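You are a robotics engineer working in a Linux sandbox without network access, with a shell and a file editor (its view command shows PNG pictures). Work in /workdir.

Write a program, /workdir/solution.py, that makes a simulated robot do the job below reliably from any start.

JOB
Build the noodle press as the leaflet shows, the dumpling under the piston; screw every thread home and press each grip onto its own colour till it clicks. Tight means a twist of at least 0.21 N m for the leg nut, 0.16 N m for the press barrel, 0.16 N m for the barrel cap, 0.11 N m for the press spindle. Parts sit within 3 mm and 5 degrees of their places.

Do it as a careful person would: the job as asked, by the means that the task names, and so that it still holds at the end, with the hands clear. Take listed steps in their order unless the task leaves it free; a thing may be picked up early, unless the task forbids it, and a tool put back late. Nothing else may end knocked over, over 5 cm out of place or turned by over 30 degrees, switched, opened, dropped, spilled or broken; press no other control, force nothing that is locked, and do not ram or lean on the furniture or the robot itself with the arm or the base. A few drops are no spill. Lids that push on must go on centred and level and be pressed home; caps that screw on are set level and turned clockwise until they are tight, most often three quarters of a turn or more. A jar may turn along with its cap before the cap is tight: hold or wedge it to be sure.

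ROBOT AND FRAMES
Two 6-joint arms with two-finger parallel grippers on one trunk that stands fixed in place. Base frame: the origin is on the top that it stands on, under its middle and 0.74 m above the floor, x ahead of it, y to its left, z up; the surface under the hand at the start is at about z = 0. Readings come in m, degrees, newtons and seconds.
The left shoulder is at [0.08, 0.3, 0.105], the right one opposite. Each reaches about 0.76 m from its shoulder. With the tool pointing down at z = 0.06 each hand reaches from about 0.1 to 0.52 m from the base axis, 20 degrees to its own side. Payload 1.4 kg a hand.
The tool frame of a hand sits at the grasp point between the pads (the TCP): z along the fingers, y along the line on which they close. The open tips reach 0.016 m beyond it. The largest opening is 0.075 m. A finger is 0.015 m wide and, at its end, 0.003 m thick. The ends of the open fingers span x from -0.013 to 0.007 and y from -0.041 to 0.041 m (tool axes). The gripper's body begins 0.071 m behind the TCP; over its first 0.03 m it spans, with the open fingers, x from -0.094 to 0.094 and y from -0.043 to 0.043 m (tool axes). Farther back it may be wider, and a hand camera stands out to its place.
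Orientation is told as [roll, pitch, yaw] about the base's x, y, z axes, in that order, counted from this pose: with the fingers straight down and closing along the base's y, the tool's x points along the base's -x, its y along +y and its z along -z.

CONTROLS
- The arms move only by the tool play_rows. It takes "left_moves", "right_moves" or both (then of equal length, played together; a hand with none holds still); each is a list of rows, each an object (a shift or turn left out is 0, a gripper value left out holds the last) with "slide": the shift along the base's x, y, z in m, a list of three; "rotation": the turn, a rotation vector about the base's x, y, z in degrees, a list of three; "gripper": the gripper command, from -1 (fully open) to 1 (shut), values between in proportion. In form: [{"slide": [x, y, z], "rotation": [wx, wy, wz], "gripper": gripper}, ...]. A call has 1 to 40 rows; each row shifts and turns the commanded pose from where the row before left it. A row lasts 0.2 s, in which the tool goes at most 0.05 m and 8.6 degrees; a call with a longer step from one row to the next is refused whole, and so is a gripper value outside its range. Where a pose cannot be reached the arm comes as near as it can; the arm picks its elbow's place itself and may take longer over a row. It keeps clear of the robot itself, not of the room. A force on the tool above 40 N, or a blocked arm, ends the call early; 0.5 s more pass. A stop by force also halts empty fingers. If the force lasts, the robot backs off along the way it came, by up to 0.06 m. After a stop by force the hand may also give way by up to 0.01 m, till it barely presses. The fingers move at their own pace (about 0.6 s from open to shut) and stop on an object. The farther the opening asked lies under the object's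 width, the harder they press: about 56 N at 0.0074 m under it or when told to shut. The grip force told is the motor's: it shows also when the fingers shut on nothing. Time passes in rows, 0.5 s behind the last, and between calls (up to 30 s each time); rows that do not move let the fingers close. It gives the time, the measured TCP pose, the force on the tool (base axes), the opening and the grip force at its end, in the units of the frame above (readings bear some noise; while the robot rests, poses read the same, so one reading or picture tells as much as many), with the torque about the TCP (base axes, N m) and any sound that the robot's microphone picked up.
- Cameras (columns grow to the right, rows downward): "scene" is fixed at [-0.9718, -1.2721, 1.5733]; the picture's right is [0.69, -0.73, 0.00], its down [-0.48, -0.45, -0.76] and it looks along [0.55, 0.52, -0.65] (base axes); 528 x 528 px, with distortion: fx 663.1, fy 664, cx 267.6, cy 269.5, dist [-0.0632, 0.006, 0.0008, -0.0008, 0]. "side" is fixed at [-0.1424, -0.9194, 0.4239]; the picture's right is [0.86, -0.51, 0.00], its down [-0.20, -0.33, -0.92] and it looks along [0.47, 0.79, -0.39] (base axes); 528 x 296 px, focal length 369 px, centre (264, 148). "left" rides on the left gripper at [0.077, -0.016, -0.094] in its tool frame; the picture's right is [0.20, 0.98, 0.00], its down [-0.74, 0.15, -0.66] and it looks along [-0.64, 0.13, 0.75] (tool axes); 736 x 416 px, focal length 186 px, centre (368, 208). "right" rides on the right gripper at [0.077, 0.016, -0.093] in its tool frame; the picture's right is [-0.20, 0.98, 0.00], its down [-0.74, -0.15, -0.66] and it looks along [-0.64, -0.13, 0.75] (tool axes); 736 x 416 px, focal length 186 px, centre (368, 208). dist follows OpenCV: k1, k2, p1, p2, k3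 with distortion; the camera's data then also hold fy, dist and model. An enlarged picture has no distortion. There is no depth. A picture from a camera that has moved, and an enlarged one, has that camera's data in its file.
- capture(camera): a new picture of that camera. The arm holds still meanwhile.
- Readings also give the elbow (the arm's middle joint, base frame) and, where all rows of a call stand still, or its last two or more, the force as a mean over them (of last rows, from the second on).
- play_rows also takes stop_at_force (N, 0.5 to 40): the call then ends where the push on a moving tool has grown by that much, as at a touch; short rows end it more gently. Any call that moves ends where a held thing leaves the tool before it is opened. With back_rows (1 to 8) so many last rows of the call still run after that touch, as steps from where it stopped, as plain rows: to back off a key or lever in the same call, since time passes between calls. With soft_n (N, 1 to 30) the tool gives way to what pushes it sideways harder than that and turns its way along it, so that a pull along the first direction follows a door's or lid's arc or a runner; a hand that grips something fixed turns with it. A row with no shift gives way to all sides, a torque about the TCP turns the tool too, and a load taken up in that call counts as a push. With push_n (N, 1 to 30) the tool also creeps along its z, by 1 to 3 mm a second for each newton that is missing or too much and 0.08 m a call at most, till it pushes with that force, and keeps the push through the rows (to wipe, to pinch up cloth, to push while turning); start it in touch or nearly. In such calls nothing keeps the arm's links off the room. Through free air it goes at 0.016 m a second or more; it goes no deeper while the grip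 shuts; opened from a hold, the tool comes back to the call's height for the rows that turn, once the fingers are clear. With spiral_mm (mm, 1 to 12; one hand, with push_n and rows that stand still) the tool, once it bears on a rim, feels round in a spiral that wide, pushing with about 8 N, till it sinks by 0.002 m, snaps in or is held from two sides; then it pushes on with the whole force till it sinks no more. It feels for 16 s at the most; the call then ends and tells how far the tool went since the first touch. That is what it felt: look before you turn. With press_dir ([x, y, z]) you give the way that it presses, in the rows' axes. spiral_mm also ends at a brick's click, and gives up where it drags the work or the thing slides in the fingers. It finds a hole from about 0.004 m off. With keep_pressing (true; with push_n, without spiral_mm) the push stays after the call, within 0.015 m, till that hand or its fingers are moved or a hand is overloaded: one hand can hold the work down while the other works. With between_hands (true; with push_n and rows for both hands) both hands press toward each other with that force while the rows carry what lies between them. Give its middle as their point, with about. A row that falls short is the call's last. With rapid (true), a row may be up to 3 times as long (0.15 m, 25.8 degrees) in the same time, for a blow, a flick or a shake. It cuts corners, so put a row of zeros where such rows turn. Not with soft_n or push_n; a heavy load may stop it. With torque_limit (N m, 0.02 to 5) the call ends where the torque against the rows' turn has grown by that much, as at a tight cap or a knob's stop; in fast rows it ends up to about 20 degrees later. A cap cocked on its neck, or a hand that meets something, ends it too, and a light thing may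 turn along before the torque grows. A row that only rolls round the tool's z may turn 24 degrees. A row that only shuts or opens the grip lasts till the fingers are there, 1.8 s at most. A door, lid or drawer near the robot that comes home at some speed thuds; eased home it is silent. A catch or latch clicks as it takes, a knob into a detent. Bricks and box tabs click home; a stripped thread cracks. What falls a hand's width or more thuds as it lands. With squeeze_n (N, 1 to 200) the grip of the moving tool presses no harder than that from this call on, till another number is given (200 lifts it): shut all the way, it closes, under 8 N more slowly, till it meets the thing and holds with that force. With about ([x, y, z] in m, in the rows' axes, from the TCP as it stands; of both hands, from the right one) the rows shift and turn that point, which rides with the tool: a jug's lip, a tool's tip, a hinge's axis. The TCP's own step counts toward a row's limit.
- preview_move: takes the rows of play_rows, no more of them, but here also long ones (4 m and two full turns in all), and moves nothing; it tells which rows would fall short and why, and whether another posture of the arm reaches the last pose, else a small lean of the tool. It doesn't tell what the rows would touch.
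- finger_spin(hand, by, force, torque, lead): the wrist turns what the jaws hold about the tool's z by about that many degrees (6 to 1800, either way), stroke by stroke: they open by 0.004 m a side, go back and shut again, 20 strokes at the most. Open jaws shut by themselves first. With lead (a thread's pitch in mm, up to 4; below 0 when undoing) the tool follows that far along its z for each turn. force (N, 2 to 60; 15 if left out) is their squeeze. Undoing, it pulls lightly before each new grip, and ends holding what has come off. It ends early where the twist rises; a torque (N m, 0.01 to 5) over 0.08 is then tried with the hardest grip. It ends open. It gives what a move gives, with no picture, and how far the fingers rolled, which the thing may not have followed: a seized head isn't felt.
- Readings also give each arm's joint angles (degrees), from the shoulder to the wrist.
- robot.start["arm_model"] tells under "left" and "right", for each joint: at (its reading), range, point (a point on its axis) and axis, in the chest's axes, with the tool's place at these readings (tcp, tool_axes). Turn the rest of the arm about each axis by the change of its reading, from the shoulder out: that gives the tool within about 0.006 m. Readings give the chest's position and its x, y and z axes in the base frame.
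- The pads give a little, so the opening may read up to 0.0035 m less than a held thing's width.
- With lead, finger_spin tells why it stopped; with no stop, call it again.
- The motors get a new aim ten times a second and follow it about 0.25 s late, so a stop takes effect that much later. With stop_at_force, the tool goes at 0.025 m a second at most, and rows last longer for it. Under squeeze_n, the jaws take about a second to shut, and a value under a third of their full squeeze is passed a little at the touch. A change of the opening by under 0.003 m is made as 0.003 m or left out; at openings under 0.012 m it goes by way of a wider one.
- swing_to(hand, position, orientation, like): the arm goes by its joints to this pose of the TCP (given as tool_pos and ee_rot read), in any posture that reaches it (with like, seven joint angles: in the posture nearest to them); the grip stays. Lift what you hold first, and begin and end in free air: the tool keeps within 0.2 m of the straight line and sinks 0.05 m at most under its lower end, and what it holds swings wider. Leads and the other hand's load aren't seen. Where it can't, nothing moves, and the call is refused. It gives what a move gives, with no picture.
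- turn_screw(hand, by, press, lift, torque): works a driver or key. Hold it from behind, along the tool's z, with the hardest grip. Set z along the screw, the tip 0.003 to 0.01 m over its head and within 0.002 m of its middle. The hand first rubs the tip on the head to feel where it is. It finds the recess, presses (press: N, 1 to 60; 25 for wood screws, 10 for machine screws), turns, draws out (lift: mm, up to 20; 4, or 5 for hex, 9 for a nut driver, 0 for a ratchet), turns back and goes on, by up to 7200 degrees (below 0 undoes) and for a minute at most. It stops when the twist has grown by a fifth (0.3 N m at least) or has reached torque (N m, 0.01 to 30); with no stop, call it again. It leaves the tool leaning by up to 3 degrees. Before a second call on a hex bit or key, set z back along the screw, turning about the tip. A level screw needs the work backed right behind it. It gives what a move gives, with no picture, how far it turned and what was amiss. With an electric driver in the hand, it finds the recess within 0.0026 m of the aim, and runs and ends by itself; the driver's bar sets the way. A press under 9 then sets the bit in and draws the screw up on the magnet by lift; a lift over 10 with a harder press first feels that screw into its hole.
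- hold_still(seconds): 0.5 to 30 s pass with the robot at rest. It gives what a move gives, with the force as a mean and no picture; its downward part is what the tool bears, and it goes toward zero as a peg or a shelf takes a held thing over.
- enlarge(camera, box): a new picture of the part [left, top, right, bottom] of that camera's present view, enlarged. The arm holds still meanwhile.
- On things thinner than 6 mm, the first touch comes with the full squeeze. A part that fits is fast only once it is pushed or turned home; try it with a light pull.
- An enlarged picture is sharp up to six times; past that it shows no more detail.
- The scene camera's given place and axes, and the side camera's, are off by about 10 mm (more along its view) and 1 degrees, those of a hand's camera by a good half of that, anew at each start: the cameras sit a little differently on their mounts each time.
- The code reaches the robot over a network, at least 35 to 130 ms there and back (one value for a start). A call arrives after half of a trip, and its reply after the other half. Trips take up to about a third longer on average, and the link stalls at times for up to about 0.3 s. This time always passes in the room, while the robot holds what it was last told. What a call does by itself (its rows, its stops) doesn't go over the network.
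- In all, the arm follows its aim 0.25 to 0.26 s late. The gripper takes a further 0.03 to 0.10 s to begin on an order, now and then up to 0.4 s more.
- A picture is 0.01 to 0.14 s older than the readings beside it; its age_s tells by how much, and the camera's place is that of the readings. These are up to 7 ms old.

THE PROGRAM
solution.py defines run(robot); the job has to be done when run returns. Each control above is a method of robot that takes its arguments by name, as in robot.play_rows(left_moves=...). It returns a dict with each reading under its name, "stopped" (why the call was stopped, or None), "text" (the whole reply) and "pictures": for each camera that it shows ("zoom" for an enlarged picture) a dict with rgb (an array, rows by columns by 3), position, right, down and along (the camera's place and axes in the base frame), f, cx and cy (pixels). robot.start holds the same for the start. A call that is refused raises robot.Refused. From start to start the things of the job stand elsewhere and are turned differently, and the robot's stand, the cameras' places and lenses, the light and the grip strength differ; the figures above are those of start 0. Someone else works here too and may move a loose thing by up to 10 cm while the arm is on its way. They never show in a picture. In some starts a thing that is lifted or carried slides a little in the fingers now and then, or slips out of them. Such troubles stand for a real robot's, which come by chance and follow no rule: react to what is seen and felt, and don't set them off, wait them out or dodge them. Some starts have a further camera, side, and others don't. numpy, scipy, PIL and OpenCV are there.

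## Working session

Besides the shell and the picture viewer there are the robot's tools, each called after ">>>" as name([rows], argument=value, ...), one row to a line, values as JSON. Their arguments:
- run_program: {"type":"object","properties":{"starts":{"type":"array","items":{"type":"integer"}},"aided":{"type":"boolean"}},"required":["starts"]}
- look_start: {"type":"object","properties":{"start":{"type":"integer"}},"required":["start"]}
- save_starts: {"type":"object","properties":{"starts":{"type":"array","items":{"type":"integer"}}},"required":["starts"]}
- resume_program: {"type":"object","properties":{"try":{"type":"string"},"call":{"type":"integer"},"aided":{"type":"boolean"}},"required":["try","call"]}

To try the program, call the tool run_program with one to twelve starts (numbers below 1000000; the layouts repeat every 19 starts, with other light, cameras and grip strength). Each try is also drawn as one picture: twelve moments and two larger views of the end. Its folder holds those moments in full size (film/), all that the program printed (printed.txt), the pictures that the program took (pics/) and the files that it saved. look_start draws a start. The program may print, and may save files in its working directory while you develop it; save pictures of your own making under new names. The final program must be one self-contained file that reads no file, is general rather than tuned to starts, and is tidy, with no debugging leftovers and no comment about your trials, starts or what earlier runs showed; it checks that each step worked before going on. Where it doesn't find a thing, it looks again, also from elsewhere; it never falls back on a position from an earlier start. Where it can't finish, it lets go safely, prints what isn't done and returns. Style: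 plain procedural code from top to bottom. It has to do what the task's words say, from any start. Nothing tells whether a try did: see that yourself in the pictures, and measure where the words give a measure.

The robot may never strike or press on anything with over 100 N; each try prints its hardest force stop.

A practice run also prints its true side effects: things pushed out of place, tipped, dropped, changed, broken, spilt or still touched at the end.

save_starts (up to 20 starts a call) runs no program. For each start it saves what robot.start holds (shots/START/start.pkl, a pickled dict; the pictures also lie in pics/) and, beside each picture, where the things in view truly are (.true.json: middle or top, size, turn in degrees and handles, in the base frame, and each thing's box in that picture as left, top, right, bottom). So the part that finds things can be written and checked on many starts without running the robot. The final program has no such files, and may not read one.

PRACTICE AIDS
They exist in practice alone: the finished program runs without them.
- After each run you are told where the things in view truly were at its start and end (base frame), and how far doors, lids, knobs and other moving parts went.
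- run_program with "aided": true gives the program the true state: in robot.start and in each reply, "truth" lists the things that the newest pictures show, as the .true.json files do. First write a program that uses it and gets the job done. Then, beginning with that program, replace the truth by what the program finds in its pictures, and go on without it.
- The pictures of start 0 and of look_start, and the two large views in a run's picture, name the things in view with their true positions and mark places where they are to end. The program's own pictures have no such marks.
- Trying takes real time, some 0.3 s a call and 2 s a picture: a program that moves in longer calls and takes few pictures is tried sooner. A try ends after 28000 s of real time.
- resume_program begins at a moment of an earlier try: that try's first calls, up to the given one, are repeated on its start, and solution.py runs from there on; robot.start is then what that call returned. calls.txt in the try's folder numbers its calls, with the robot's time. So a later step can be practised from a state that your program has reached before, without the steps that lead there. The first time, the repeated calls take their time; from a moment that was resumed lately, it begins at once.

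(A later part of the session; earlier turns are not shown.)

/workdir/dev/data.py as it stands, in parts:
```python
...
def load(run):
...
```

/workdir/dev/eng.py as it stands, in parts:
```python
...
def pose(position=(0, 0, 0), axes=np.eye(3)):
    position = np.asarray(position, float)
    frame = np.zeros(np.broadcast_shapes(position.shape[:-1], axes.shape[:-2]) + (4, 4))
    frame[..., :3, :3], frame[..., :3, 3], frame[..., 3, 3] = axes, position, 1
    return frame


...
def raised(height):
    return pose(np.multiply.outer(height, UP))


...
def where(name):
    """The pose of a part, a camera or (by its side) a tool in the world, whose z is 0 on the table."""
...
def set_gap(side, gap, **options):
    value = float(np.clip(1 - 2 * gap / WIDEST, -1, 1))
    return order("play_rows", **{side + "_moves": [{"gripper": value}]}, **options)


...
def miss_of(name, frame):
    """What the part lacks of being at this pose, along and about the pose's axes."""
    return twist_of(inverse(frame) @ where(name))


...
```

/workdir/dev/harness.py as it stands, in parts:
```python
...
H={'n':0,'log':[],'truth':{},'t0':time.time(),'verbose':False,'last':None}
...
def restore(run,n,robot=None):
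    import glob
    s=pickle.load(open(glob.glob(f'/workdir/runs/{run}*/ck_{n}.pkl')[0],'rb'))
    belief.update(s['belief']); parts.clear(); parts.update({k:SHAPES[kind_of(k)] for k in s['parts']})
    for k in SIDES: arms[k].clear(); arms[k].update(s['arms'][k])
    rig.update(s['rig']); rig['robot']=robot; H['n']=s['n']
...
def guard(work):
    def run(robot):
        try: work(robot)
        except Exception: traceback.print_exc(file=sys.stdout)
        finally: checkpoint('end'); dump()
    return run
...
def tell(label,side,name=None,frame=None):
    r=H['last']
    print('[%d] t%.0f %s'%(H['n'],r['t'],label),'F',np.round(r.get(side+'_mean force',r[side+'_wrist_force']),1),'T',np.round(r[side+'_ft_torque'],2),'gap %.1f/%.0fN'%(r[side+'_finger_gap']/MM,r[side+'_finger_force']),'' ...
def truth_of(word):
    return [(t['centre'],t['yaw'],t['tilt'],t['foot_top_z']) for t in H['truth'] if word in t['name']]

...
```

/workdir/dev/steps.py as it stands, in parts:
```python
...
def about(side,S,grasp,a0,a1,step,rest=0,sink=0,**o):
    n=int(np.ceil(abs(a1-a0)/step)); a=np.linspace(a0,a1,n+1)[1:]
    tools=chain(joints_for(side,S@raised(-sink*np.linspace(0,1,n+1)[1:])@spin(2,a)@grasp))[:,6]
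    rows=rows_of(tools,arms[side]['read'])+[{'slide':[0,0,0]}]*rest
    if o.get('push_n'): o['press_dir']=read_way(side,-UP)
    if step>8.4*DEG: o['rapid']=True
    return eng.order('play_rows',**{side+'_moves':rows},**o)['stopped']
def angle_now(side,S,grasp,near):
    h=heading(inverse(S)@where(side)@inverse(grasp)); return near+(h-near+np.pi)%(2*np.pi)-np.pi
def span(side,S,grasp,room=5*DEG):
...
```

```bash
cd /workdir && cat src/p6_finding.py
```

```text
# ---------------------------------------------------------------- looking and finding

LOOSE_PARTS = ("base", "rack", "plate", "dish", "barrel", "cap", "die", "piston", "dumpling",
               "nut 1", "nut 2", "nut 3", "red grip", "green grip")
FIRST_LOOKS = ((38, 0.24, 0.21, 14, 0), (0, 0.24, 0.21, 14, 0), (60, 0.19, 0.17, 6, 15), (20, 0.33, 0.2, 16, 50))
WIDE = {"f": 186, "centre": np.array([367.5, 207.5]), "size": np.array([736, 416])}
LEAFLET_PLACES = np.stack(np.meshgrid(np.arange(0.42, 0.66, 0.008), np.arange(-0.5, 0.5, 0.008), 0), axis=-1).reshape(-1, 3)


def photograph(side):
    shot = order("capture", camera=side)["pictures"][side]
    if "table" not in arms[side]:
        arms[side]["table"] = table_colour(side, shot)
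    return prepare(side, shot)


def close_up(side, points, margin=1.25):
    """An enlarged picture that holds these world points; None where they are out of view."""
    seen = apply(inverse(where(side + " camera")), points)
    pixels = np.clip(pixels_of(WIDE, seen[seen[:, 2] > 0.02]), -40, WIDE["size"] + 40)
    if not inside(WIDE, pixels).any():
        return None
    low, high = pixels.min(axis=0), pixels.max(axis=0)
    half = WIDE["size"] / 2 * np.clip(margin * ((high - low) / WIDE["size"]).max(), 1 / 6, 0.9)
    centre = np.clip((low + high) / 2, half, WIDE["size"] - half)
    box = [int(value) for value in np.r_[centre - half, centre + half]]
    return prepare(side, order("enlarge", camera=side, box=box)["pictures"]["zoom"])


def corners_of(name):
    return apply(where(name), parts[name]["corners"])


def ground_under(side, f, centre, pixels, height=0.0):
    """Where the rays through these pixels meet a level plane; far away for those that don't."""
    camera = where(side + " camera")
    rays = np.concatenate([(pixels - centre) / f, np.ones(pixels.shape[:-1] + (1,))], axis=-1) @ camera[:3, :3].T
    return camera[:3, 3] + rays * (camera[2, 3] - height) / np.maximum(-rays[..., 2:], 0.05)


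def in_work_area(points):
    return (points[..., 0] > -0.1) & (points[..., 0] < 0.68) & (np.abs(points[..., 1]) < 0.8)


def coarse_pixels(rgb):
    rows, columns = np.mgrid[2:rgb.shape[0]:4, 2:rgb.shape[1]:4]
    return np.dstack([columns, rows])


def table_colour(side, shot):
    pixels = coarse_pixels(shot["rgb"]).reshape(-1, 2)
    ground = ground_under(side, shot["f"], np.array([shot["cx"], shot["cy"]]), pixels)
    colours = hues(shot["rgb"])[pixels[:, 1], pixels[:, 0]]
    colours = colours[(ground[:, 0] > 0.1) & (ground[:, 0] < 0.45) & (np.abs(ground[:, 1]) < 0.45)]
    return np.median(colours[colours[:, 2] > np.percentile(colours[:, 2], 90) - 0.6], axis=0)


def open_view(picture, skip=()):
    """The pixels that show neither the robot nor a known part."""
    side, pixels = picture["side"], coarse_pixels(picture["rgb"])
    ground = ground_under(side, picture["f"], picture["centre"], pixels.reshape(-1, 2), -0.002)
    eye = where(side + " camera")[:3, 3]
    covered = hidden_by_robot(side, eye, ground) | hidden_by_parts(eye, ground, skip)
    covered |= (np.abs(ground[:, 0] - 0.06) < 0.043) & (np.abs(np.abs(ground[:, 1]) - 0.3) < 0.108)
    covered = cv2.resize(covered.reshape(pixels.shape[:2]).astype(np.uint8), picture["size"], interpolation=cv2.INTER_NEAREST)
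    return cv2.dilate(covered, np.ones((5, 5))) == 0


def silhouette(model, frame, picture):
    mask = np.zeros(picture["size"][::-1], np.uint8)
    seen = inverse(where(picture["side"] + " camera")) @ frame
    for hull in model["hulls"]:
        pixels = np.clip(pixels_of(picture, apply(seen, hull)), -4000, 4000)
        cv2.fillConvexPoly(mask, cv2.convexHull((pixels * 4).astype(np.int32)), 1, shift=2)
    return mask


def resting_poses(name, fallen):
    """The ways in which a part can lie on a level top, with the middle of the part over the origin."""
    model = SHAPES[kind_of(name)]
    tips = [90] if "grip" in name else [0]
    if fallen and name not in ("base", "rack"):
        tips = [0, 180] if name in ("plate", "dish") else [90] if name == "spindle" else [0, 90, 180]
    poses = []
    for tip in tips:
        frame = spin(0, tip * DEG) @ pose(-model["middle"])
        frame = raised(-apply(frame, model["corners"])[:, 2].min()) @ frame
        period = 360 if tip == 90 else 360 / model["repeats"] if model["repeats"] else 1
        poses += [(tip, spin(2, yaw * DEG) @ frame) for yaw in np.arange(0, period, 15)]
    return poses


def match_blob(name, picture, blob, view, fallen):
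    """How well the part's outline can cover a blob of pixels, and the pose at which it does."""
    model, side = SHAPES[kind_of(name)], picture["side"]
    moments = cv2.moments(blob, True)
    middle = np.array([moments["m10"], moments["m01"]]) / moments["m00"]
    best = (0.0, None, 0)
    for tip, frame in resting_poses(name, fallen):
        height = apply(frame, model["middle"])[2]
        ground = ground_under(side, picture["f"], picture["centre"], middle, height)
        frame, overlap = pose(ground - height * UP) @ frame, 0.0
        for _ in range(3):
            drawn = silhouette(model, frame, picture) & view
            own = cv2.moments(drawn, True)
            if not 0.4 < own["m00"] / moments["m00"] < 3:
                break
            shared = cv2.countNonZero(drawn & blob)
            overlap = shared / (own["m00"] + moments["m00"] - shared)
            best = max(best, (overlap, frame, tip), key=lambda one: one[0])
            own_middle = np.array([own["m10"], own["m01"]]) / own["m00"]
            frame = pose(ground - ground_under(side, picture["f"], picture["centre"], own_middle, height)) @ frame
    return best


def blobs_of(picture, colour, view):
    mask = picture["masks"]["warm" if colour == "red" else colour].astype(np.uint8) & view
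    mask = cv2.morphologyEx(cv2.morphologyEx(mask, cv2.MORPH_CLOSE, np.ones((3, 3))), cv2.MORPH_OPEN, np.ones((3, 3)))
    for contour in cv2.findContours(mask, cv2.RETR_EXTERNAL, cv2.CHAIN_APPROX_SIMPLE)[0]:
        ground = ground_under(picture["side"], picture["f"], picture["centre"], contour[:, 0].mean(axis=0), 0.015)
        near = length(ground - where(picture["side"] + " camera")[:3, 3]) < 0.6
        if cv2.contourArea(contour) > 25 and near and in_work_area(ground) and ("leaflet" in parts or ground[0] < 0.44):
            blob = cv2.drawContours(np.zeros_like(mask), [contour], 0, 1, -1) & view
            if picture["masks"][colour][blob > 0].mean() > 0.4:
                yield blob


def try_part(name, frame, tip, picture, fallen):
    """Fits a part that is not yet known, starting at a guessed pose, and leaves the belief as it was."""
    before = belief["cover"].copy()
    add_part(name, frame, FIXED)
    sideways = 3 + 40 * parts[name]["radius"] + deviations_of(name, picture["side"] + " camera")[:3].max() / MM
    uneven = (6, 6) if fallen else (1.5, 5) if name == "dumpling" else (0.05, 0.05)
    doubt(name, spread(sideways, *uneven, 7), frame[:3, :3].T)
    result = best_fit(name, picture, 2)
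    result = result and result | {"name": name, "frame": frame, "loosened": belief["cover"]}
    del parts[name]
    belief["cover"] = before
    return result


def adopt(results):
    """Takes in the best of the tried parts if it matches well enough."""
    best = max(filter(None, results), key=lambda result: result["match"], default=None)
    if not best or best["match"] < 0.55 or best["extent"] < 250:
        return False
    add_part(best["name"], best["frame"], FIXED)
    belief["cover"] = best["loosened"]
    absorb(*best["update"])
    return True


def spot_parts(picture, wanted, fallen=False):
    """Looks for these parts by colour and outline, and takes in those that a close-up bears out."""
    side = picture["side"]
    for colour in ("dark", "brown", "red", "brass", "green", "pale"):
        missing = [name for name in wanted if name not in parts and SHAPES[kind_of(name)]["colour"] == colour]
        view = open_view(picture).astype(np.uint8) if missing else None
        for blob in blobs_of(picture, colour, view) if missing else ():
            names = {kind_of(name): name for name in missing[::-1] if name not in parts}.values()
            guesses = [(name, *match_blob(name, picture, blob, view, fallen)) for name in names]
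            guesses = [guess for guess in guesses if guess[1] > 0.45]
            if not guesses:
                continue
            name, _, frame, _ = max(guesses, key=lambda guess: guess[1])
            zoomed = close_up(side, apply(frame, SHAPES[kind_of(name)]["corners"]), 1.5) or picture
            results = []
            for name, _, frame, tip in guesses:
                middle = pose(apply(frame, SHAPES[kind_of(name)]["middle"]))
                for yaw in (0, np.pi) if tip == 90 or name == "rack" else (0,):
                    results.append(try_part(name, middle @ spin(2, yaw) @ inverse(middle) @ frame, tip, zoomed, fallen))
            adopt(results)


def vote_for_leaflet(picture):
    """The leaflet stands where a sheet of its size is full of lines and has bare surroundings."""
    across, up = np.meshgrid(np.linspace(-0.235, 0.235, 17), np.linspace(-0.07, 1.07, 11))
    on_sheet = ((np.abs(across) < 0.21) & (up > 0) & (up < 1)).ravel()
    sheet = np.dstack([np.where(up > 0, 0.157, 0.3) * up, across, 0.266 * np.maximum(up, 0)]).reshape(-1, 3)
    seen = apply(inverse(where(picture["side"] + " camera")), LEAFLET_PLACES[:, None] + sheet)
    pixels = pixels_of(picture, seen)
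    spots = spots_of(picture, pixels)
    busy = picture["distances"].min(axis=0)[spots] < 0.011 * picture["f"] / seen[..., 2]
    shown = inside(picture, pixels) & open_view(picture)[spots]
    rig["votes"] = rig.get("votes", 0) + (shown * np.where(on_sheet, busy - 0.5, 0.4 - 1.2 * busy)).sum(axis=1)


def place_leaflet():
    if "leaflet" not in parts and np.max(rig.get("votes", 0)) > 100:
        add_part("leaflet", pose(LEAFLET_PLACES[np.argmax(rig["votes"])]), spread(6, 1, 0.5, 1))


def fill_rack(picture):
    """Finds the legs and the spindle in the rack, whichever way round the rack and the spindle's bar stand."""
    if "rack" not in parts or "spindle" in parts or rig.get("rack filled"):
        return
    zoomed = close_up(picture["side"], np.vstack([corners_of("rack"), corners_of("rack") + 0.08 * UP]), 1.1) or picture
    rack = belief["value"]["rack"]
    guesses = [(way, way @ pose([0, RACK_SLOTS[3] * MM, 6 * MM]) @ bar)
               for way in rack @ spin(2, np.array([0, np.pi])) for bar in spin(2, np.array([0, np.pi]))]
    scores = [pin_colours(zoomed, spindle) for _, spindle in guesses]
    if max(scores) > 1.0:
        way, spindle = guesses[np.argmax(scores)]
        believe("rack", way, spread(2, 0.05, 0.05, 1))
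        add_part("spindle", inverse(way) @ spindle, spread(1, 0.2, 1, 2), "rack")
        for number, y in enumerate(RACK_SLOTS[:3], 1):
            add_part(f"leg {number}", pose([0, y * MM, 6 * MM]), spread(1, 0.2, 0.3, 2), "rack")
        rig["rack filled"] = True
        track_all(zoomed, ["rack"])


def pin_colours(picture, spindle):
    """From 0 to 2: how much red and green shows where a spindle at this pose has its red and its green pin."""
    total = 0.0
    for colour, x in PIN_X.items():
        seen = apply(inverse(where(picture["side"] + " camera")) @ spindle, np.array([(x, 0, z) for z in range(62, 78)]) * MM)
        pixels = pixels_of(picture, seen)
        off = cv2.distanceTransform((~picture["masks"][colour]).astype(np.uint8), cv2.DIST_L2, 3)[spots_of(picture, pixels)]
        total += np.mean(inside(picture, pixels) & (off < 4 * MM * picture["f"] / seen[:, 2]))
    return total


def look_round(side, wanted, fallen=False):
    """One wide picture: corrects the belief and looks for what is missing."""
    picture = photograph(side)
    for name, match in track_all(picture).items():
        if match is not None and belief["parent"][name] is None and name not in ("base", "rack", "leaflet"):
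            rig["misses"][name] = rig["misses"].get(name, 0) + 1 if match < 0.3 else 0
            if rig["misses"][name] > 1:
                del parts[name], rig["misses"][name]
    if "leaflet" not in parts:
        vote_for_leaflet(picture)
        place_leaflet()
    spot_parts(picture, wanted, fallen)
    fill_rack(picture)
    return picture


def posture(side, swing, reach, height, tilt, roll):
    """Joint readings for a tool swung inward, reaching out, tilted outward and rolled inward by so much."""
    inward = -DEG if side == "left" else DEG
    tool = pose(ROOT[side] * [1, 1, 0]) @ spin(2, swing * inward) @ pose([reach, 0, height])
    return joints_for(side, tool @ spin(1, -tilt * DEG) @ spin(2, roll * inward) @ DOWNWARD)


def park(side):
    """Swings an arm out of the other's way."""
    home = posture(side, -60, 0.22, 0.24, 22, 0)
    return length(arms[side]["joints"] - home) < 6 * DEG or travel(side, home)


def viewpoints(side, target, distances, elevations=(35, 85)):
    """Joint readings, with room around the arm, at which its camera sees the target clear of its fingers."""
    def some(low, high):
        return chance.uniform(low, high, 5000)

    eyes = pose(target) @ spin(2, some(-np.pi, np.pi)) @ spin(1, (90 - some(*elevations)) * DEG) @ raised(some(*distances))
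    cameras = eyes @ DOWNWARD @ spin(2, some(-np.pi, np.pi)) @ spin(0, -some(14, 28) * DEG) @ spin(1, some(-20, 20) * DEG)
    joints = joints_for(side, cameras @ inverse(belief["value"][side + " camera"]))
    joints = joints[joint_room(joints) > 4 * DEG][:300]
    return joints[clearance(side, joints, arms[side]["gap"], load_of(side)) > TRAVEL_ROOM + 0.007]


def glimpse_base(side):
    """Takes the base for the dark blob that fits it best, as a rough first guess."""
    picture = photograph(side)
    view = open_view(picture).astype(np.uint8)
    guesses = [match_blob("base", picture, blob, view, False)[:2] for blob in blobs_of(picture, "dark", view)
               if blob.sum() > 1500]
    overlap, frame = max(guesses, key=lambda guess: guess[0], default=(0, None))
    return frame if overlap > 0.6 else None


def find_base():
    """Looks about until it has the base in a close view, and tells which arm saw it."""
    for view in FIRST_LOOKS:
        for side in SIDES:
            park(OTHER[side])
            rough = glimpse_base(side) if travel(side, posture(side, *view)) else None
            if rough is None:
                continue
            side = "left" if rough[1, 3] > 0 else "right"
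            park(OTHER[side])
            choices = viewpoints(side, rough[:3, 3], (0.24, 0.32), (50, 85))
            if not len(choices) or not travel(side, choices[np.argmin(length(choices[:, 4:]))]):
                continue
            rough = glimpse_base(side)
            if rough is not None:
                picture = close_up(side, apply(rough, SHAPES["base"]["corners"]), 1.3)
                results = [try_part("base", rough @ spin(2, yaw * DEG), 0, picture, False) for yaw in range(0, 120, 12)]
                if adopt(results):
                    return side
    raise RuntimeError("the base was not found")


def calibrate(side):
    """Learns an arm's errors by looking at the base from postures that differ as much as they can."""
    park(OTHER[side])
    choices = np.vstack([viewpoints(side, middle_of("base"), (0.2, 0.42), (30, 85)) for _ in range(2)])
    choices = choices[(np.abs(choices[:, 4]) < 45 * DEG) & (np.abs(choices[:, 5]) < 95 * DEG)]
    seen = []
    for number in range(8):
        if not len(choices):
            break
        if number:
            apart = length(choices[:, None] - np.array(seen)).min(axis=1)
            index = np.argmin(np.abs(apart - 0.3 * number))
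        else:
            index = np.argmin(length(choices - arms[side]["joints"]) if "table" in arms[side] else length(choices[:, 4:]))
        seen.append(choices[index])
        if travel(side, choices[index]):
            wide = photograph(side)
            zoomed = close_up(side, corners_of("base"), 1.2) or wide
            for picture in (wide, zoomed):
                if number == 0:
                    doubt_arm(side)
                    doubt("base", spread(40, 0, 0, 4) * (not arms[OTHER[side]].get("calibrated")))
                track("base", picture)
            vote_for_leaflet(wide)
    arms[side]["calibrated"] = True


def well_seen(side, joints, cells):
    """Which places on the table the camera sees near, steeply and clear of the fingers at these joint readings."""
    cameras = true_chain(side, joints)[..., 6, :, :] @ belief["value"][side + " camera"]
    seen = apply(inverse(cameras), cells)
    pixels = pixels_of(WIDE, seen)
    clear = inside(WIDE, pixels, 25) & (pixels[..., 1] < 165 + 0.5 * np.maximum(np.abs(pixels[..., 0] - 368) - 110, 0))
    return clear * np.clip((cameras[..., 2:3, 3] / length(seen) - 0.45) / 0.25, 0, 1)


def explore(wanted, centre, reach, fallen=False):
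    """Looks over the table, first within that reach of the centre, till all the wanted parts are found."""
    cells = np.stack(np.meshgrid(np.arange(-0.04, 0.66, 0.04), np.arange(-0.76, 0.78, 0.04), 0), axis=-1).reshape(-1, 3)
    worth = 1 / (1 + (length(cells - centre) / reach) ** 6)
    if "leaflet" in parts:
        worth *= distance_to(parts["leaflet"], apply(inverse(where("leaflet")), cells + 0.01 * UP)) > 0
    side = "left" if centre[1] > 0 else "right"
    for _ in range(40):
        if all(name in parts for name in wanted):
            return True
        crowd = (length(cells[:, None] - cells) < 0.12) @ worth * chance.uniform(0.7, 1, len(cells))
        target = cells[np.argmax(crowd * worth * np.where((cells[:, 1] > 0) == (side == "left"), 2, 1))]
        if abs(target[1]) > 0.06 or chance.random() < 0.3:
            side = "left" if target[1] > 0 else "right"
        park(OTHER[side])
        choices = viewpoints(side, target, (0.2, 0.4), (40, 88))
        if len(choices):
            gains = well_seen(side, choices, cells) @ worth / (1 + 0.3 * length(choices - arms[side]["joints"]))
            if travel(side, choices[np.argmax(gains)]):
                look_round(side, [name for name in wanted if fallen or name in LOOSE_PARTS], fallen)
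                eye = where(side + " camera")[:3, 3]
                worth *= 1 - 0.8 * well_seen(side, arms[side]["joints"], cells) * ~hidden_by_parts(eye, cells)
        worth[length(cells - target) < 0.06] *= 0.5
    return all(name in parts for name in wanted)


def wake(robot):
    """Takes the first readings and lifts both hands above everything that stands on the table."""
    rig.update(robot=robot, floor=0.1, misses={})
    for side in SIDES:
        doubt_arm(side)
    note_reading(robot.start)
    add_part("pole", pose(), FIXED)
    for side in SIDES:
        swing = arms[side]["joints"][0] / DEG * (-1 if side == "left" else 1)
        play(side, joint_line(arms[side]["joints"], posture(side, swing, 0.3, 0.2, 15, 0))[1:])


def take_stock():
    """Calibrates both arms and finds every part."""
    side = find_base()
    calibrate(side)
    calibrate(OTHER[side])
    place_leaflet()
    explore(LOOSE_PARTS + ("spindle",), middle_of("base") + [0.05, 0, 0], 0.45)
    rig["floor"] = 0.0
```

```bash
cd /workdir && cat src/p7_handling.py src/p8_fitting.py dev/harness.py dev/steps.py solution.py
```

```text
# ---------------------------------------------------------------- taking and setting down

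PAD = np.array([0, 0, 9 * MM])
OPENING = 14 * MM
GRASPS = {  # pads' place (x, y) and heights on the part, width, directions, side tilt, dislike
    "dish": [((0, 50), (19,), 2, (0,), -33, 0)],
    "leg": [((0, 0), (52, 60), 14, (0,), 0, 0)],
    "plate": [((0, 0), (18.5, 21), 62, range(0, 120, 15), 0, 0), ((0, 52), (9, 11), 26, (90, 270), 0, 1)],
    "nut": [((0, 0), (9, 10.5, 12), 27, (0,), 0, 0)],
    "die": [((0, 0), (15, 17), 54, (0,), 0, 0)],
    "barrel": [((0, 0), (52, 64), 55, (0,), 0, 0)],
    "dumpling": [((0, 0), (24, 27), 42, (0,), 0, 0)],
    "piston": [((0, 0), (23,), 16, (0,), 0, 0)],
    "cap": [((0, 0), (22, 24), 31, (0,), 0, 0)],
    "spindle": [((0, 0), (56,), 16, (0, 180), 0, 0)],
    "red grip": [((0, 0), (17,), 20.4, (0,), 0, 0)],
    "green grip": [((0, 0), (17,), 20.4, (0,), 0, 0)],
}


def grasps_of(name):
    """The tool's poses in the part's frame, the widths between the pads, and how little each is liked."""
    tools, widths, dislikes = [], [], []
    tilts = np.arange(30, 110, 7.5) if "grip" in name else np.arange(-30, 70, 7.5)
    for place, heights, width, yaws, side_tilt, dislike in GRASPS[kind_of(name)]:
        for rank, height in enumerate(heights):
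            for yaw in yaws:
                tools.append(pose(np.array([*place, height]) * MM) @ spin(2, yaw * DEG) @ spin(0, side_tilt * DEG)
                             @ spin(1, -tilts * DEG) @ DOWNWARD @ pose(-PAD))
                widths.append(np.full(len(tilts), width * MM))
                dislikes.append(dislike + 0.3 * rank + np.abs(tilts - (60 if "grip" in name else 0)) / 60)
    return np.concatenate(tools), np.concatenate(widths), np.concatenate(dislikes)


def likenesses(name, step=15):
    """The turns about its z that leave a part as it was."""
    repeats = SHAPES[kind_of(name)]["repeats"]
    return spin(2, np.arange(0, 360, 360 / repeats if repeats else step) * DEG)


def strain(side, tools):
    """How awkward tool poses are for an arm; infinite where it can't take them."""
    joints = joints_for(side, tools)
    room, reach = joint_room(joints), length(tools[..., :2, 3] - ROOT[side][:2])
    cost = np.exp(-np.maximum(room, 0) / (8 * DEG)) + 0.25 * joints[..., 5] ** 2 + 0.8 * joints[..., 4] ** 2
    return np.where(room > 1.5 * DEG, cost + (np.maximum(reach - 0.35, 0) / 0.12) ** 2, np.inf)


def drawn_back(tools, distance):
    return tools @ raised(-distance)


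def back_off_distance(name, grasp):
    """How far the open hand has to go back along its fingers to be clear of the part."""
    return np.clip(0.028 - apply(inverse(grasp), parts[name]["corners"])[:, 2].min(), 0.035, 0.07)


def path_cost(side, tools):
    """The strain of the worst of the poses along the first axis."""
    return strain(side, tools).max(axis=0)


def has_room(side, tools, gap, load=None, skip=(), least=0.7 * MM):
    return clearance(side, joints_for(side, tools), gap, load, skip).min() > least


def open_gap(width):
    return min(width + OPENING, WIDEST)


def lift_of(name):
    return 0.04 if belief["parent"][name] else 0.025


def pick_poses(name, tools):
    return np.array([tools, drawn_back(tools, 0.025), drawn_back(tools, 0.05), raised(lift_of(name)) @ tools])


def place_poses(tools, frames, rise, sweep):
    swept = [frames @ spin(2, -share * sweep) @ inverse(frames) @ tools for share in (0.5, 1)]
    return np.array([tools, drawn_back(tools, 0.02), drawn_back(tools, 0.04), raised(rise) @ tools] + swept * (sweep > 0))


def plan_move(name, goals, rise, sweep=0.0, sides=SIDES):
    """The cheapest arm and grasp, as a tool pose in the part's frame, that takes the part to one of the goals."""
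    grasps, widths, dislikes = grasps_of(name)
    turned_grasps = likenesses(name)[None] @ grasps[:, None]
    picks = pick_poses(name, where(name) @ turned_grasps)
    places = place_poses(goals[None] @ grasps[:, None], goals[None], rise, sweep)
    best = None
    for side in sides:
        pick_costs, place_costs = 0.5 * path_cost(side, picks), path_cost(side, places)
        checked = set()
        for _ in range(150):
            totals = pick_costs.min(axis=1) + place_costs.min(axis=1) + dislikes
            grasp = np.argmin(totals)
            if not totals[grasp] < (best["cost"] if best else np.inf):
                break
            pick, place, gap = pick_costs[grasp].argmin(), place_costs[grasp].argmin(), open_gap(widths[grasp])
            if (grasp, pick) not in checked and not has_room(side, picks[:3, grasp, pick], gap):
                pick_costs[grasp, pick] = np.inf
                continue
            checked.add((grasp, pick))
            if not has_room(side, places[:, grasp, place], gap, skip=[name]):
                place_costs[grasp, place] = np.inf
                continue
            best = {"side": side, "grasp": turned_grasps[grasp, pick], "width": widths[grasp], "cost": totals[grasp]}
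            break
    return best


def settle(side, tool, near=0.5 * MM):
    """Brings the tool to a true pose close by, making up for the joints' friction."""
    for _ in range(3):
        miss = twist_of(inverse(where(side)) @ tool)
        if length(miss[:3]) < near and length(miss[3:]) < near / 0.08:
            return
        play(side, joints_for(side, tool), 0.5, rest=0)


def inspect(side, *names, around=None):
    """Fits the named parts, and others that show, in a close-up; tells how well the named ones matched."""
    picture = close_up(side, np.vstack([corners_of(name) for name in names]) if around is None else around, 1.5)
    matches = track_all(picture, names) if picture else {}
    return [matches.get(name) or 0.0 for name in names]


def grip_part(side, name, plan):
    """Shuts the hand on the part and tells whether the part is between the pads."""
    set_gap(side, 0, squeeze_n=3.5 if name == "dumpling" else 200)
    if abs(arms[side]["gap"] - plan["width"] + 1.5 * MM) > 4 * MM:
        return False
    doubt(name, np.array([0.5 * MM, 2 * MM, 0.5 * MM, 1.5 * DEG, 1 * DEG, 2 * DEG]), plan["grasp"][:3, :3])
    attach(name, side)
    return True


def take(name, plan):
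    """Picks the part up as planned; tells whether the hand holds it."""
    side, grasp = plan["side"], plan["grasp"]
    back = back_off_distance(name, grasp)
    park(OTHER[side])
    set_gap(side, open_gap(plan["width"]), squeeze_n=200)
    while strain(side, drawn_back(where(name) @ grasp, back)) == np.inf:
        back -= 0.005
    if not travel(side, joints_for(side, drawn_back(where(name) @ grasp, back))):
        return False
    look_round(side, LOOSE_PARTS)
    if name not in parts or inspect(side, name)[0] < 0.4:
        return False
    settle(side, drawn_back(where(name) @ grasp, back), 1 * MM)
    if slide_to(side, drawn_back(where(name) @ grasp, 0.008), 0.4):
        return False
    inspect(side, name)
    slide_to(side, where(name) @ grasp, 0.3)
    settle(side, where(name) @ grasp, 0.6 * MM)
    lift = lift_of(name)
    if not grip_part(side, name, plan):
        return False
    inspect(side, name)
    slide_to(side, raised(lift) @ where(side), 0.3)
    doubt(name, spread(0.3, 0.3, 0.7, 0.7))
    return inspect(side, name)[0] > 0.35


def hover(side, name, goals, rise, sweep=0.0):
    """Carries the held part to that height over the best of the goals and tells which."""
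    tools = goals @ inverse(belief["value"][name])
    places = place_poses(tools, goals, rise, sweep)
    costs = path_cost(side, places)
    for index in np.argsort(costs):
        if costs[index] < np.inf and has_room(side, places[:, index], arms[side]["gap"] + 0.008, least=0):
            return index if travel(side, joints_for(side, places[3, index])) else None
    return None


def tool_for(name, frame):
    """The tool's pose that puts the held part at this one."""
    return frame @ inverse(belief["value"][name])


def miss_of(name, frame):
    """What the part lacks of being at this pose, along and about the pose's axes."""
    return twist_of(inverse(frame) @ where(name))


def let_go(side, name, holder):
    """Opens the hand and draws it back; the part stays with the holder, or on the table."""
    back = back_off_distance(name, inverse(belief["value"][name]))
    attach(name, holder)
    set_gap(side, min(arms[side]["gap"] + 0.012, WIDEST), squeeze_n=200)
    while back > 0.01 and strain(side, drawn_back(where(side), back)) == np.inf:
        back -= 0.005
    slide_to(side, drawn_back(where(side), back), 0.5)


# ---------------------------------------------------------------- putting parts in

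ENTRIES = {  # in mm: height of the first touch over the seat, radius of the fit (below 0 if the part is its hole); tilt
    "dish": (3.5, 40, 0),
    "leg": (22, 9.9, 15),
    "plate": (25.6, -4.75, 0),
    "nut": (15.6, -4, 12),
    "die": (12, 27, 7),
    "barrel": (7, -31, 6),
    "dumpling": (0, 21, 0),
    "piston": (10, 24, 7),
    "cap": (10, -28, 6),
    "spindle": (10, 6, 12),
    "red grip": (17, -3.7, 12),
    "green grip": (17, -2.7, 12),
}


def move_part(side, name, frames, pace=0.5):
    """Takes the held part through these poses."""
    frames = np.concatenate([where(name)[None], np.reshape(frames, (-1, 4, 4))])
    fine = np.concatenate([between(a, b, np.linspace(0, 1, 7)[1:]) for a, b in zip(frames, frames[1:])])
    return play(side, joints_for(side, tool_for(name, fine)), pace, rest=0)


def tipped(name, mouth, azimuth, shift, height, share=1.0):
    """The part over its mouth, tipped toward the azimuth, its lowest point that far past the wall and that high."""
    _, radius, tilt = ENTRIES[kind_of(name)]
    toe = pose([abs(radius) * MM, 0, 0])
    return (mouth @ spin(2, azimuth) @ pose([np.sign(radius) * shift, 0, height]) @ toe @ spin(1, share * tilt * DEG)
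            @ inverse(toe) @ spin(2, -azimuth))


def tip_in(side, name, mouth, azimuth):
    """Dips one edge of the part past the rim, slides it against the wall and stands the part up."""
    _, radius, tilt = ENTRIES[kind_of(name)]
    aside, dip = min(3.5, 0.5 * abs(radius)) * MM, min(2.2, abs(radius) * tilt * DEG) * MM
    for height in (7 * MM, 4 * MM, 1.5 * MM, -dip):
        move_part(side, name, tipped(name, mouth, azimuth, -aside, height))
    pressed = tipped(name, mouth, azimuth, 6 * MM, -dip)
    move_part(side, name, pressed, 0.08)
    lag = pose((where(name) - pressed)[:3, 3] * [1, 1, 0])
    move_part(side, name, lag @ np.array([tipped(name, mouth, azimuth, 5 * MM, -dip - 2.5 * MM, 0), mouth @ raised(-5 * MM)]), 0.3)


def tipping_ways(side, name, mouth):
    """The azimuths toward which the part can be tipped, the easiest first."""
    azimuths = np.arange(45, 405, 90 if kind_of(name) == "leg" else 30) * DEG
    tools = tool_for(name, np.array([[tipped(name, mouth, one, shift, -2 * MM) for one in azimuths] for shift in (-4 * MM, 6 * MM)]))
    costs = path_cost(side, tools)
    return [azimuths[index] for index in np.argsort(costs)
            if costs[index] < np.inf and has_room(side, tools[:1, index], arms[side]["gap"], least=-0.5 * MM)]


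def enter(side, name, holder, seat):
    """Works the held part into the mouth over its seat; tells whether it went in."""
    height, _, tilt = ENTRIES[kind_of(name)]
    for attempt in range(10):
        look_at_fit(side, name, holder, seat)
        mouth = where(holder) @ seat @ raised(height * MM) @ pose([*chance.normal(size=2) * min(attempt, 4) * 0.2 * MM, 0])
        ways = tipping_ways(side, name, mouth) if tilt else []
        if ways:
            tip_in(side, name, mouth, ways[attempt % min(len(ways), 4)])
        else:
            for above in (6, 3.5, 1.5, -4.5):
                move_part(side, name, mouth @ raised(above * MM), 0.5 if above > 0 else 0.05)
        if miss_of(name, mouth)[2] < -3 * MM:
            return True
        move_part(side, name, mouth @ raised(8 * MM), 0.2)
    return False


def look_at_fit(side, name, holder, seat):
    around = np.vstack([corners_of(name), apply(where(holder) @ seat, parts[name]["corners"])])
    return min(inspect(side, holder, name, around=around))


def lower(side, name, seat):
    """Lowers the part that has entered till it sits; tells how high over its seat it stayed."""
    for _ in range(8):
        above = miss_of(name, seat)[2]
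        step = min(above + 1.2 * MM, 6 * MM)
        move_part(side, name, raised(-step) @ where(name), 0.1)
        if above < 4 * MM or above - miss_of(name, seat)[2] < 0.3 * step:
            break
    return miss_of(name, seat)[2]
import sys, time, pickle, traceback, os
from dbg import *
import eng
H={'n':0,'log':[],'truth':{},'t0':time.time(),'verbose':False,'last':None}
_order=eng.order
def order(control,**kw):
    t=time.time()
    H['n']+=1
    r=_order(control,**kw); H['wait']=H.get('wait',0)+time.time()-t
    if r.get('truth'): H['truth']=r['truth']
    d={k:v for k,v in r.items() if k not in('pictures',)}
    d['pictures']={c:{a:b for a,b in p.items() if a!='rgb'} for c,p in r.get('pictures',{}).items()}
    H['log'].append((H['n'],control,kw,d))
    if 'left_tool_pos' in r: H['last']=r
    extra=[l for l in r.get('text','').split('\n') if l and not l.startswith(('left_','right_','chest','t:','left joints','right joints','truth'))] if control not in('capture','enlarge') else []
    if extra: print('   [%d] %s'%(H['n'],' | '.join(extra)[:200]))
    return r
eng.order=order
def state(): return dict(belief=belief,parts=list(parts),arms=arms,rig={k:v for k,v in rig.items() if k!='robot'},n=H['n'])
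def checkpoint(label):
    pickle.dump(state(),open('ck_%d.pkl'%H['n'],'wb'))
    print('== [%d] %s  sim %.0f real %.0f (waiting %.0f)'%(H['n'],label,H['last']['t'] if H['last'] else 0,time.time()-H['t0'],H.get('wait',0)))
def restore(run,n,robot=None):
    import glob
    s=pickle.load(open(glob.glob(f'/workdir/runs/{run}*/ck_{n}.pkl')[0],'rb'))
    belief.update(s['belief']); parts.clear(); parts.update({k:SHAPES[kind_of(k)] for k in s['parts']})
    for k in SIDES: arms[k].clear(); arms[k].update(s['arms'][k])
    rig.update(s['rig']); rig['robot']=robot; H['n']=s['n']
def dump(): pickle.dump(H['log'],open('log.pkl','wb'))
def gauge(tr):
    """world <- truth transform from matched parts"""
    A=[];B=[]
    for n in('base','dish','plate','barrel','cap','spindle','die','piston'):
        if n in parts and n in tr: A.append(tr[n][:2,3]); B.append(where(n)[:2,3])
    A=np.array(A);B=np.array(B)
    k=length(A-B-(A-B)[0])<.04; A=A[k];B=B[k]
    a=A-A.mean(0);b=B-B.mean(0); ang=np.arctan2((a[:,0]*b[:,1]-a[:,1]*b[:,0]).sum(),(a*b).sum()+1e-9)
    return pose([*B.mean(0),0])@spin(2,ang)@pose([*-A.mean(0),0])
def compare(truth):
    tr=truth_poses(truth); G=gauge(tr); print('  gauge',mmdeg(twist_of(G))[[0,1,5]],end=' '); errs=[]
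    for n,T in tr.items():
        c=[m for m in parts if kind_of(m)==kind_of(n)]; T=G@T
        if not c: continue
        ax=SHAPES[kind_of(n)]['middle']*[0,0,1]; mid=apply(T,ax); m=min(c,key=lambda m:length(apply(where(m),ax)-mid)); d=(apply(where(m),ax)-mid)/MM
        if length(d)>4: print('OFF',n,d.round(0),end='; ')
        else: errs.append(length(d))
    print('median %.1f'%np.median(errs),'missing:',[n for n in LOOSE_PARTS+('leaflet','spindle') if n not in parts])
def guard(work):
    def run(robot):
        try: work(robot)
        except Exception: traceback.print_exc(file=sys.stdout)
        finally: checkpoint('end'); dump()
    return run
def save(pic,name,**kw): cv2.imwrite(name+'.png',overlay(pic,**kw)[:,:,::-1])
PICS=[]
_track_all=eng.track_all
def track_all(picture,first=()):
    r=_track_all(picture,first)
    if H.get('show'):
        print('   [%d] '%H['n']+' '.join('%s %.2f'%(k,v) for k,v in r.items() if v is not None and (k in first or not first)))
        save(picture,'o%04d'%H['n'])
        pickle.dump((state(),{'rgb':picture['rgb'],'f':picture['f'],'cx':picture['centre'][0]+.5,'cy':picture['centre'][1]+.5},picture['side']),open('s%04d.pkl'%H['n'],'wb'))
    return r
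eng.track_all=track_all
def tell(label,side,name=None,frame=None):
    r=H['last']
    print('[%d] t%.0f %s'%(H['n'],r['t'],label),'F',np.round(r.get(side+'_mean force',r[side+'_wrist_force']),1),'T',np.round(r[side+'_ft_torque'],2),'gap %.1f/%.0fN'%(r[side+'_finger_gap']/MM,r[side+'_finger_force']),'' if name is None else mmdeg(miss_of(name,frame)).round(1))
def truth_of(word):
    return [(t['centre'],t['yaw'],t['tilt'],t['foot_top_z']) for t in H['truth'] if word in t['name']]

def snapshot(path):
    s,shot,side=pickle.load(open(path,'rb'))
    belief.update(s['belief']); parts.clear(); parts.update({k:SHAPES[kind_of(k)] for k in s['parts']})
    for k in SIDES: arms[k].clear(); arms[k].update(s['arms'][k])
    rig.update(s['rig']); return prepare(side,shot)
from harness import *
def fetch(name,holder,seats,sweep=0,sides=SIDES):
    mouth=ENTRIES[kind_of(name)][0]*MM
    plan=plan_move(name,where(holder)@seats,mouth+.012,sweep,sides); side=plan['side']
    print(name,side,'cost %.2f tilt %.0f'%(plan['cost'],lean(plan['grasp']@DOWNWARD)/DEG))
    assert take(name,plan),'take failed'
    k=hover(side,name,where(holder)@seats,mouth+.012,sweep); seat=seats[k]
    return side,seat
def put(name,holder,seats):
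    side,seat=fetch(name,holder,seats); n=H['n']
    ok=enter(side,name,holder,seat) if name!='dish' else look_at_fit(side,name,holder,seat)
    tell('entered after %d calls'%(H['n']-n),side,name,where(holder)@seat); assert ok
    lower(side,name,where(holder)@seat); tell('low',side,name,where(holder)@seat)
    let_go(side,name,holder)
    inspect(side,name); tell('free',side,name,where(holder)@seat)
    checkpoint(name); return True
def turn_about(side,axis,angle,pace=.5,sink=0,rest=0,**o):
    s=np.linspace(0,1,3+int(abs(angle)/(4*DEG)))[1:]
    tools=axis@raised(-sink*s)@spin(2,-angle*s)@inverse(axis)@where(side)
    if o.get('push_n'): o['press_dir']=read_way(side,-UP)
    return play(side,joints_for(side,tools),pace,rest=rest,**o)
def sweep_limit(side,axis,sign,room=4*DEG):
    a=np.arange(0,260,4)*DEG
    ok=joint_room(joints_for(side,axis@spin(2,sign*a)@inverse(axis)@where(side)))>room
    ok[:3]=True
    return a[np.argmin(ok)-1] if not ok.all() else a[-1]
def watch(side,target,size=.03,dist=(.16,.26),elev=(2,25)):
    c=np.vstack([viewpoints(side,target,dist,elev) for _ in range(4)])
    eyes=(true_chain(side,c)[:,6]@belief['value'][side+' camera'])[:,:3,3]
    hands=true_chain(side,c)[:,6,:3,3]
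    ok=np.array([not (hidden_by_robot(side,e,target[None])[0]) for e in eyes])&(length((hands-target)[:,:2])>.13)
    c=c[ok]; eyes=eyes[ok]
    print('watch choices',len(c))
    for k in np.argsort((eyes[:,2]-target[2])/length(eyes-target))[:5]:
        if travel(side,c[k]): return True
def peek(side,target,size,label=None,track=True):
    pic=close_up(side,target+size*np.vstack([np.eye(3),-np.eye(3)]),1.0)
    if track: _track_all(pic)
    save(pic,'o%04d'%H['n']); return pic
from harness import _track_all
def rows_of(tools,last):
    rows=[]
    for T in tools:
        rows.append({'slide':(T[:3,3]-last[:3,3]).tolist(),'rotation':(turn_vector(T[:3,:3]@last[:3,:3].T)/DEG).tolist()}); last=T
    return rows
def about(side,S,grasp,a0,a1,step,rest=0,sink=0,**o):
    n=int(np.ceil(abs(a1-a0)/step)); a=np.linspace(a0,a1,n+1)[1:]
    tools=chain(joints_for(side,S@raised(-sink*np.linspace(0,1,n+1)[1:])@spin(2,a)@grasp))[:,6]
    rows=rows_of(tools,arms[side]['read'])+[{'slide':[0,0,0]}]*rest
    if o.get('push_n'): o['press_dir']=read_way(side,-UP)
    if step>8.4*DEG: o['rapid']=True
    return eng.order('play_rows',**{side+'_moves':rows},**o)['stopped']
def angle_now(side,S,grasp,near):
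    h=heading(inverse(S)@where(side)@inverse(grasp)); return near+(h-near+np.pi)%(2*np.pi)-np.pi
def span(side,S,grasp,room=5*DEG):
    a=np.arange(-400,400,2)*DEG; q=joints_for(side,S@spin(2,a)@grasp); ok=joint_room(q)>room
    now=angle_now(side,S,grasp,0); k=np.argmin(abs(a-now)); ok[k-3:k+4]=True
    lo=k
    while lo>0 and ok[lo-1]: lo-=1
    hi=k
    while hi<len(a)-1 and ok[hi+1]: hi+=1
    return a[lo],now,a[hi]
import sys; sys.path.insert(0,'/workdir/dev')
from steps import *
def work(robot):
    restore('023',353,robot); H['show']=0
    name='nut 1'; holder='leg 1'; side='right'
    set_gap(side,.040); slide_to(side,raised(.008)@where(side))
    park('left')
    S=where(holder)@raised(.0804); grasp=raised(.0105)@DOWNWARD@pose(-PAD); h=.0052
    lo,now,hi=span(side,S@raised(h),grasp); print(lo/DEG,now/DEG,hi/DEG)
    for k in range(9):
        t=H['last']['t']
        about(side,S@raised(h),grasp,now,hi,20*DEG); m0=mmdeg(twist_of(inverse(S@raised(h)@spin(2,hi)@grasp)@where(side)))
        set_gap(side,.025); m1=mmdeg(twist_of(inverse(S@raised(h)@spin(2,hi)@grasp)@where(side)))
        st=about(side,S@raised(h),grasp,hi,lo,(20 if k<4 else 8)*DEG,sink=.0008,torque_limit=.15); h-=.0008
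        now=angle_now(side,S,grasp,(lo+hi)/2)
        tell('turned %.0f in %.0f s'%((hi-now)/DEG,H['last']['t']-t),side); print('    ',m0.round(1),m1[:3].round(1),mmdeg(twist_of(inverse(S@raised(h)@spin(2,now)@grasp)@where(side))).round(1),truth_of('nut')[0][1:])
        if st: break
        set_gap(side,.039)
    checkpoint('snug')
run=guard(work)
```

```bash
cd /workdir && tail -30 runs/024_start0/printed.txt; tail -5 runs/024_start0/calls.txt; ls runs/024_start0; python - <<'E'
import pickle
L=pickle.load(open('/workdir/runs/024_start0/log.pkl','rb'))
n,c,kw,d=L[-1]
print(n,c,{k:v for k,v in kw.items() if 'moves' not in k})
print(d['text'][:1500])
for t in d.get('truth',[]): print(t)
E
```

```text
-154.0 -147.60122884877686 96.0
[359] t456 turned 245 in 8 s F [1.1 1.2 0.6] T [ 0.01 -0.02  0.03] gap 25.8/4N 
     [ 2.   0.9 -0.6  0.4  0.1  2.3] [ 1.7  0.8 -0.4] [ 1.  -1.  -0.4 -0.6  0.5  0. ] (-22.0, 1, [0.098, 0.113])
[363] t465 turned 245 in 8 s F [1.9 0.7 0.6] T [ 0.05 -0.08  0.05] gap 27.4/16N 
     [ 1.1  2.2 -0.6  0.4 -0.3  4.6] [-0.   0.3 -0.1] [ 0.2 -0.4 -0.1 -0.4  0.   0. ] (91.0, 1, [0.097, 0.112])
[367] t474 turned 245 in 8 s F [2.  0.6 1.2] T [-0.01 -0.02  0.05] gap 25.7/8N 
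     [ 0.5  1.4  0.1 -0.   0.1  4.4] [ 0.1 -0.5 -0.3] [ 1.1 -1.5 -0.3 -0.4  0.   0. ] (-157.0, 0, [0.097, 0.111])
[371] t483 turned 245 in 8 s F [1.  0.1 1.5] T [ 0.02 -0.04  0.05] gap 27.2/16N 
     [ 0.5  0.9 -0.1  0.2 -0.2  4.6] [ 0.  -0.1 -0.5] [ 0.5 -1.3 -0.2 -0.6  0.2  0. ] (-44.0, 0, [0.096, 0.11])
[375] t495 turned 248 in 12 s F [ 1.7  0.6 -0.9] T [ 0.02 -0.02  0.08] gap 25.8/5N 
     [ 0.8  0.1  0.6  0.4 -0.1  3.1] [ 0.6 -0.2  0.8] [-0.  -0.6 -0.3  0.   0.1 -0. ] (66.0, 1, [0.095, 0.11])
[379] t508 turned 247 in 12 s F [0.5 0.2 0.2] T [0.04 0.02 0.03] gap 27.2/14N 
     [ 0.1  0.7 -0.2  0.5 -0.1  4.9] [-0. -1.  0.] [ 0.8 -1.4 -0.2 -0.2 -0.6 -0. ] (-178.0, 0, [0.094, 0.108])
   [383] stopped in row 10 (right hand): the torque grew by the amount asked; the commanded pose is now the measured one
[383] t518 turned 64 in 8 s F [0.5 2.7 1.2] T [-0.04 -0.1  -0.03] gap 26.2/11N 
     [ 1.2  1.9 -0.4  0.2  0.7  4.4] [ 1.1  0.1 -0.6] [ 1.2  0.6 -1.  -0.1  0.1  0. ] (118.0, 0, [0.094, 0.108])
== [383] snug  sim 518 real 166 (waiting 104)
== [383] end  sim 518 real 166 (waiting 104)
379 508.1 s play_rows
380 509.1 s play_rows
381 512.3 s play_rows
382 514.3 s play_rows
383 517.5 s play_rows
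calls.txt
ck_383.pkl
film
film.png
log.pkl
pics
printed.txt
solution.py
383 play_rows {'torque_limit': 0.15}
t: 517.5
left_tool_pos: [0.1859, 0.4934, 0.2469]
left_ee_rot: [-1.9, -26.0, 58.6]
left_wrist_force: [0.3, 0.2, -1.0]
left_ft_torque: [-0.02, 0.0, -0.01]
left_finger_gap: 0.0146
left_finger_force: 0.1
left_joint angles: [-58.3, -16.5, 0.0, 90.8, 79.7, 88.3, 0.3]
left_elbow: [0.031, 0.253, 0.358]
right_tool_pos: [0.233, -0.1826, 0.1138]
right_ee_rot: [1.2, 1.0, 91.9]
right_wrist_force: [0.5, 2.7, 1.2]
right_ft_torque: [-0.04, -0.1, -0.03]
right_finger_gap: 0.0262
right_finger_force: 11.0
right_joint angles: [43.2, -6.5, 0.0, 113.4, 74.6, 90.0, -48.7]
right_elbow: [0.0528, -0.3069, 0.3669]
right joints allow a turn about the tool's z of: [180.0, -70.0]
chest position: [0.0001, -0.0, 0.1051]
chest axes: [[1.0, 0.0, 0.0], [0.0, 1.0, 0.0], [0.0, 0.0, 1.0]]
stopped in row 10 (right hand): the torque grew by the amount asked; the commanded pose is now the measured one
{'name': 'press base', 'centre': [0.271, -0.11, 0.018], 'size': [0.2, 0.2, 0.036], 'yaw': -90.0, 'tilt': 0, 'foot_top_z': [0.0, 0.036]}
{'name': 'noodle dish', 'centre': [0.272, -0.111, 0.028], 'size': [0.113, 0.11, 0.029], 'yaw': 84.0, 'tilt': 0, 'foot_top_z': [0.014, 0.043]}
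{'name': 'press leg', 'centre': [0.231, -0.179, 0.062], 'size': [0.014, 0.014, 0.096], 'yaw': -33.0, 'tilt': 0, 'foot_top_z': [0.014, 0.11]}
{'name': 'press leg', 'centre': [0.351, -0.109, 0.062], 'size': [0.014, 0.014, 0.096], 'yaw': -90.0, 'tilt': 0, 'foot_top_z': [0.014, 0.11]}
{'name': 'press leg', 'centre': [0.23, -0.04, 0.062], 'size': [0.014, 0.014, 0.096], 'yaw': -60.0, 'tilt': 0, 'foot_top_z': [0.014, 0.11]}
{'name': 'press top plate', 'centre': [0.291, -0.109, 0.093], 'size': [0.164, 0.146, 0.017], 'yaw': -90.0, 'tilt': 0, 'foot_top_z': [0.084, 0.101]}
{'name': 'noodle die', 'centre': [0.176, -0.401, 0.008], 'size': [0.054, 0.054, 0.015], 'yaw': -166.0, 'tilt': 0, 'foot_top_z': [0.0, 0.015]}
{'name': 'rice dumpling', 'centre': [0.484, 0.149, 0.02], 'size': [0.042, 0.042, 0.036], 'yaw': 95.0, 'tilt': 8, 'foot_top_z': [-0.002, 0.042]}
{'name': 'press piston', 'centre': [0.246, -0.279, 0.015], 'size': [0.048, 0.048, 0.03], 'yaw': -157.0, 'tilt': 0, 'foot_top_z': [0.0, 0.03]}
{'name': 'leg nut', 'centre': [0.231, -0.179, 0.101], 'size': [0.028, 0.028, 0.014], 'yaw': 118.0, 'tilt': 0, 'foot_top_z': [0.094, 0.108]}
{'name': 'leg nut', 'centre': [0.004, -0.213, 0.007], 'size': [0.028, 0.028, 0.014], 'yaw': 132.0, 'tilt': 0, 'foot_top_z': [0.0, 0.014]}
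{'name': 'leg nut', 'centre': [0.032, -0.11, 0.007], 'size': [0.028, 0.028, 0.014], 'yaw': -141.0, 'tilt': 0, 'foot_top_z': [0.0, 0.014]}
{'name': 'press barrel', 'centre': [0.343, 0.299, 0.039], 'size': [0.072, 0.072, 0.078], 'yaw': 100.0, 'tilt': 0, 'foot_top_z': [0.0, 0.078]}
{'name': 'barrel cap', 'centre': [0.2, -0.536, 0.014], 'size': [0.062, 0.062, 0.027], 'yaw': -172.0, 'tilt': 0, 'foot_top_z': [0.0, 0.027]}
{'name': 'press spindle', 'centre': [0.378, -0.449, 0.046], 'size': [0.104, 0.016, 0.079], 'yaw': -1.0, 'tilt': 0, 'foot_top_z': [0.006, 0.085]}
{'name': 'red spindle grip', 'centre': [0.272, -0.39, 0.011], 'size': [0.021, 0.021, 0.028], 'yaw': -85.0, 'tilt': 90, 'foot_top_z': [0.0, 0.021]}
```

```bash
cd /workdir && cat > solution.py <<'E'
import sys; sys.path.insert(0,'/workdir/dev')
from steps import *
def work(robot):
    restore('024',383,robot); H['show']=0
    name='nut 1'; holder='leg 1'; side='right'
    S=where(holder)@raised(.0804); grasp=raised(.0105)@DOWNWARD@pose(-PAD)
    S=S@raised(miss_of(side,S)[2]-grasp[2,3])
    set_gap(side,0); tell('hard',side)
    lo,now,hi=span(side,S,grasp); print(lo/DEG,now/DEG,hi/DEG); a0=now
    for k in range(24):
        st=about(side,S,grasp,now,now-(3 if k<12 else 6)*DEG,2*DEG,rest=2)
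        now=angle_now(side,S,grasp,now)
        tell('turned %.1f'%((a0-now)/DEG),side); print('      nut',truth_of('nut')[0][1],'leg',truth_of('press leg')[0][1],'base',truth_of('press base')[0][:2],[ (k,v) for k,v in H['last'].items() if 'sound' in k or 'mean' in k and 'right' in k])
        if st or now<lo+8*DEG: break
run=guard(work)
E
```

```text
(no output)
```

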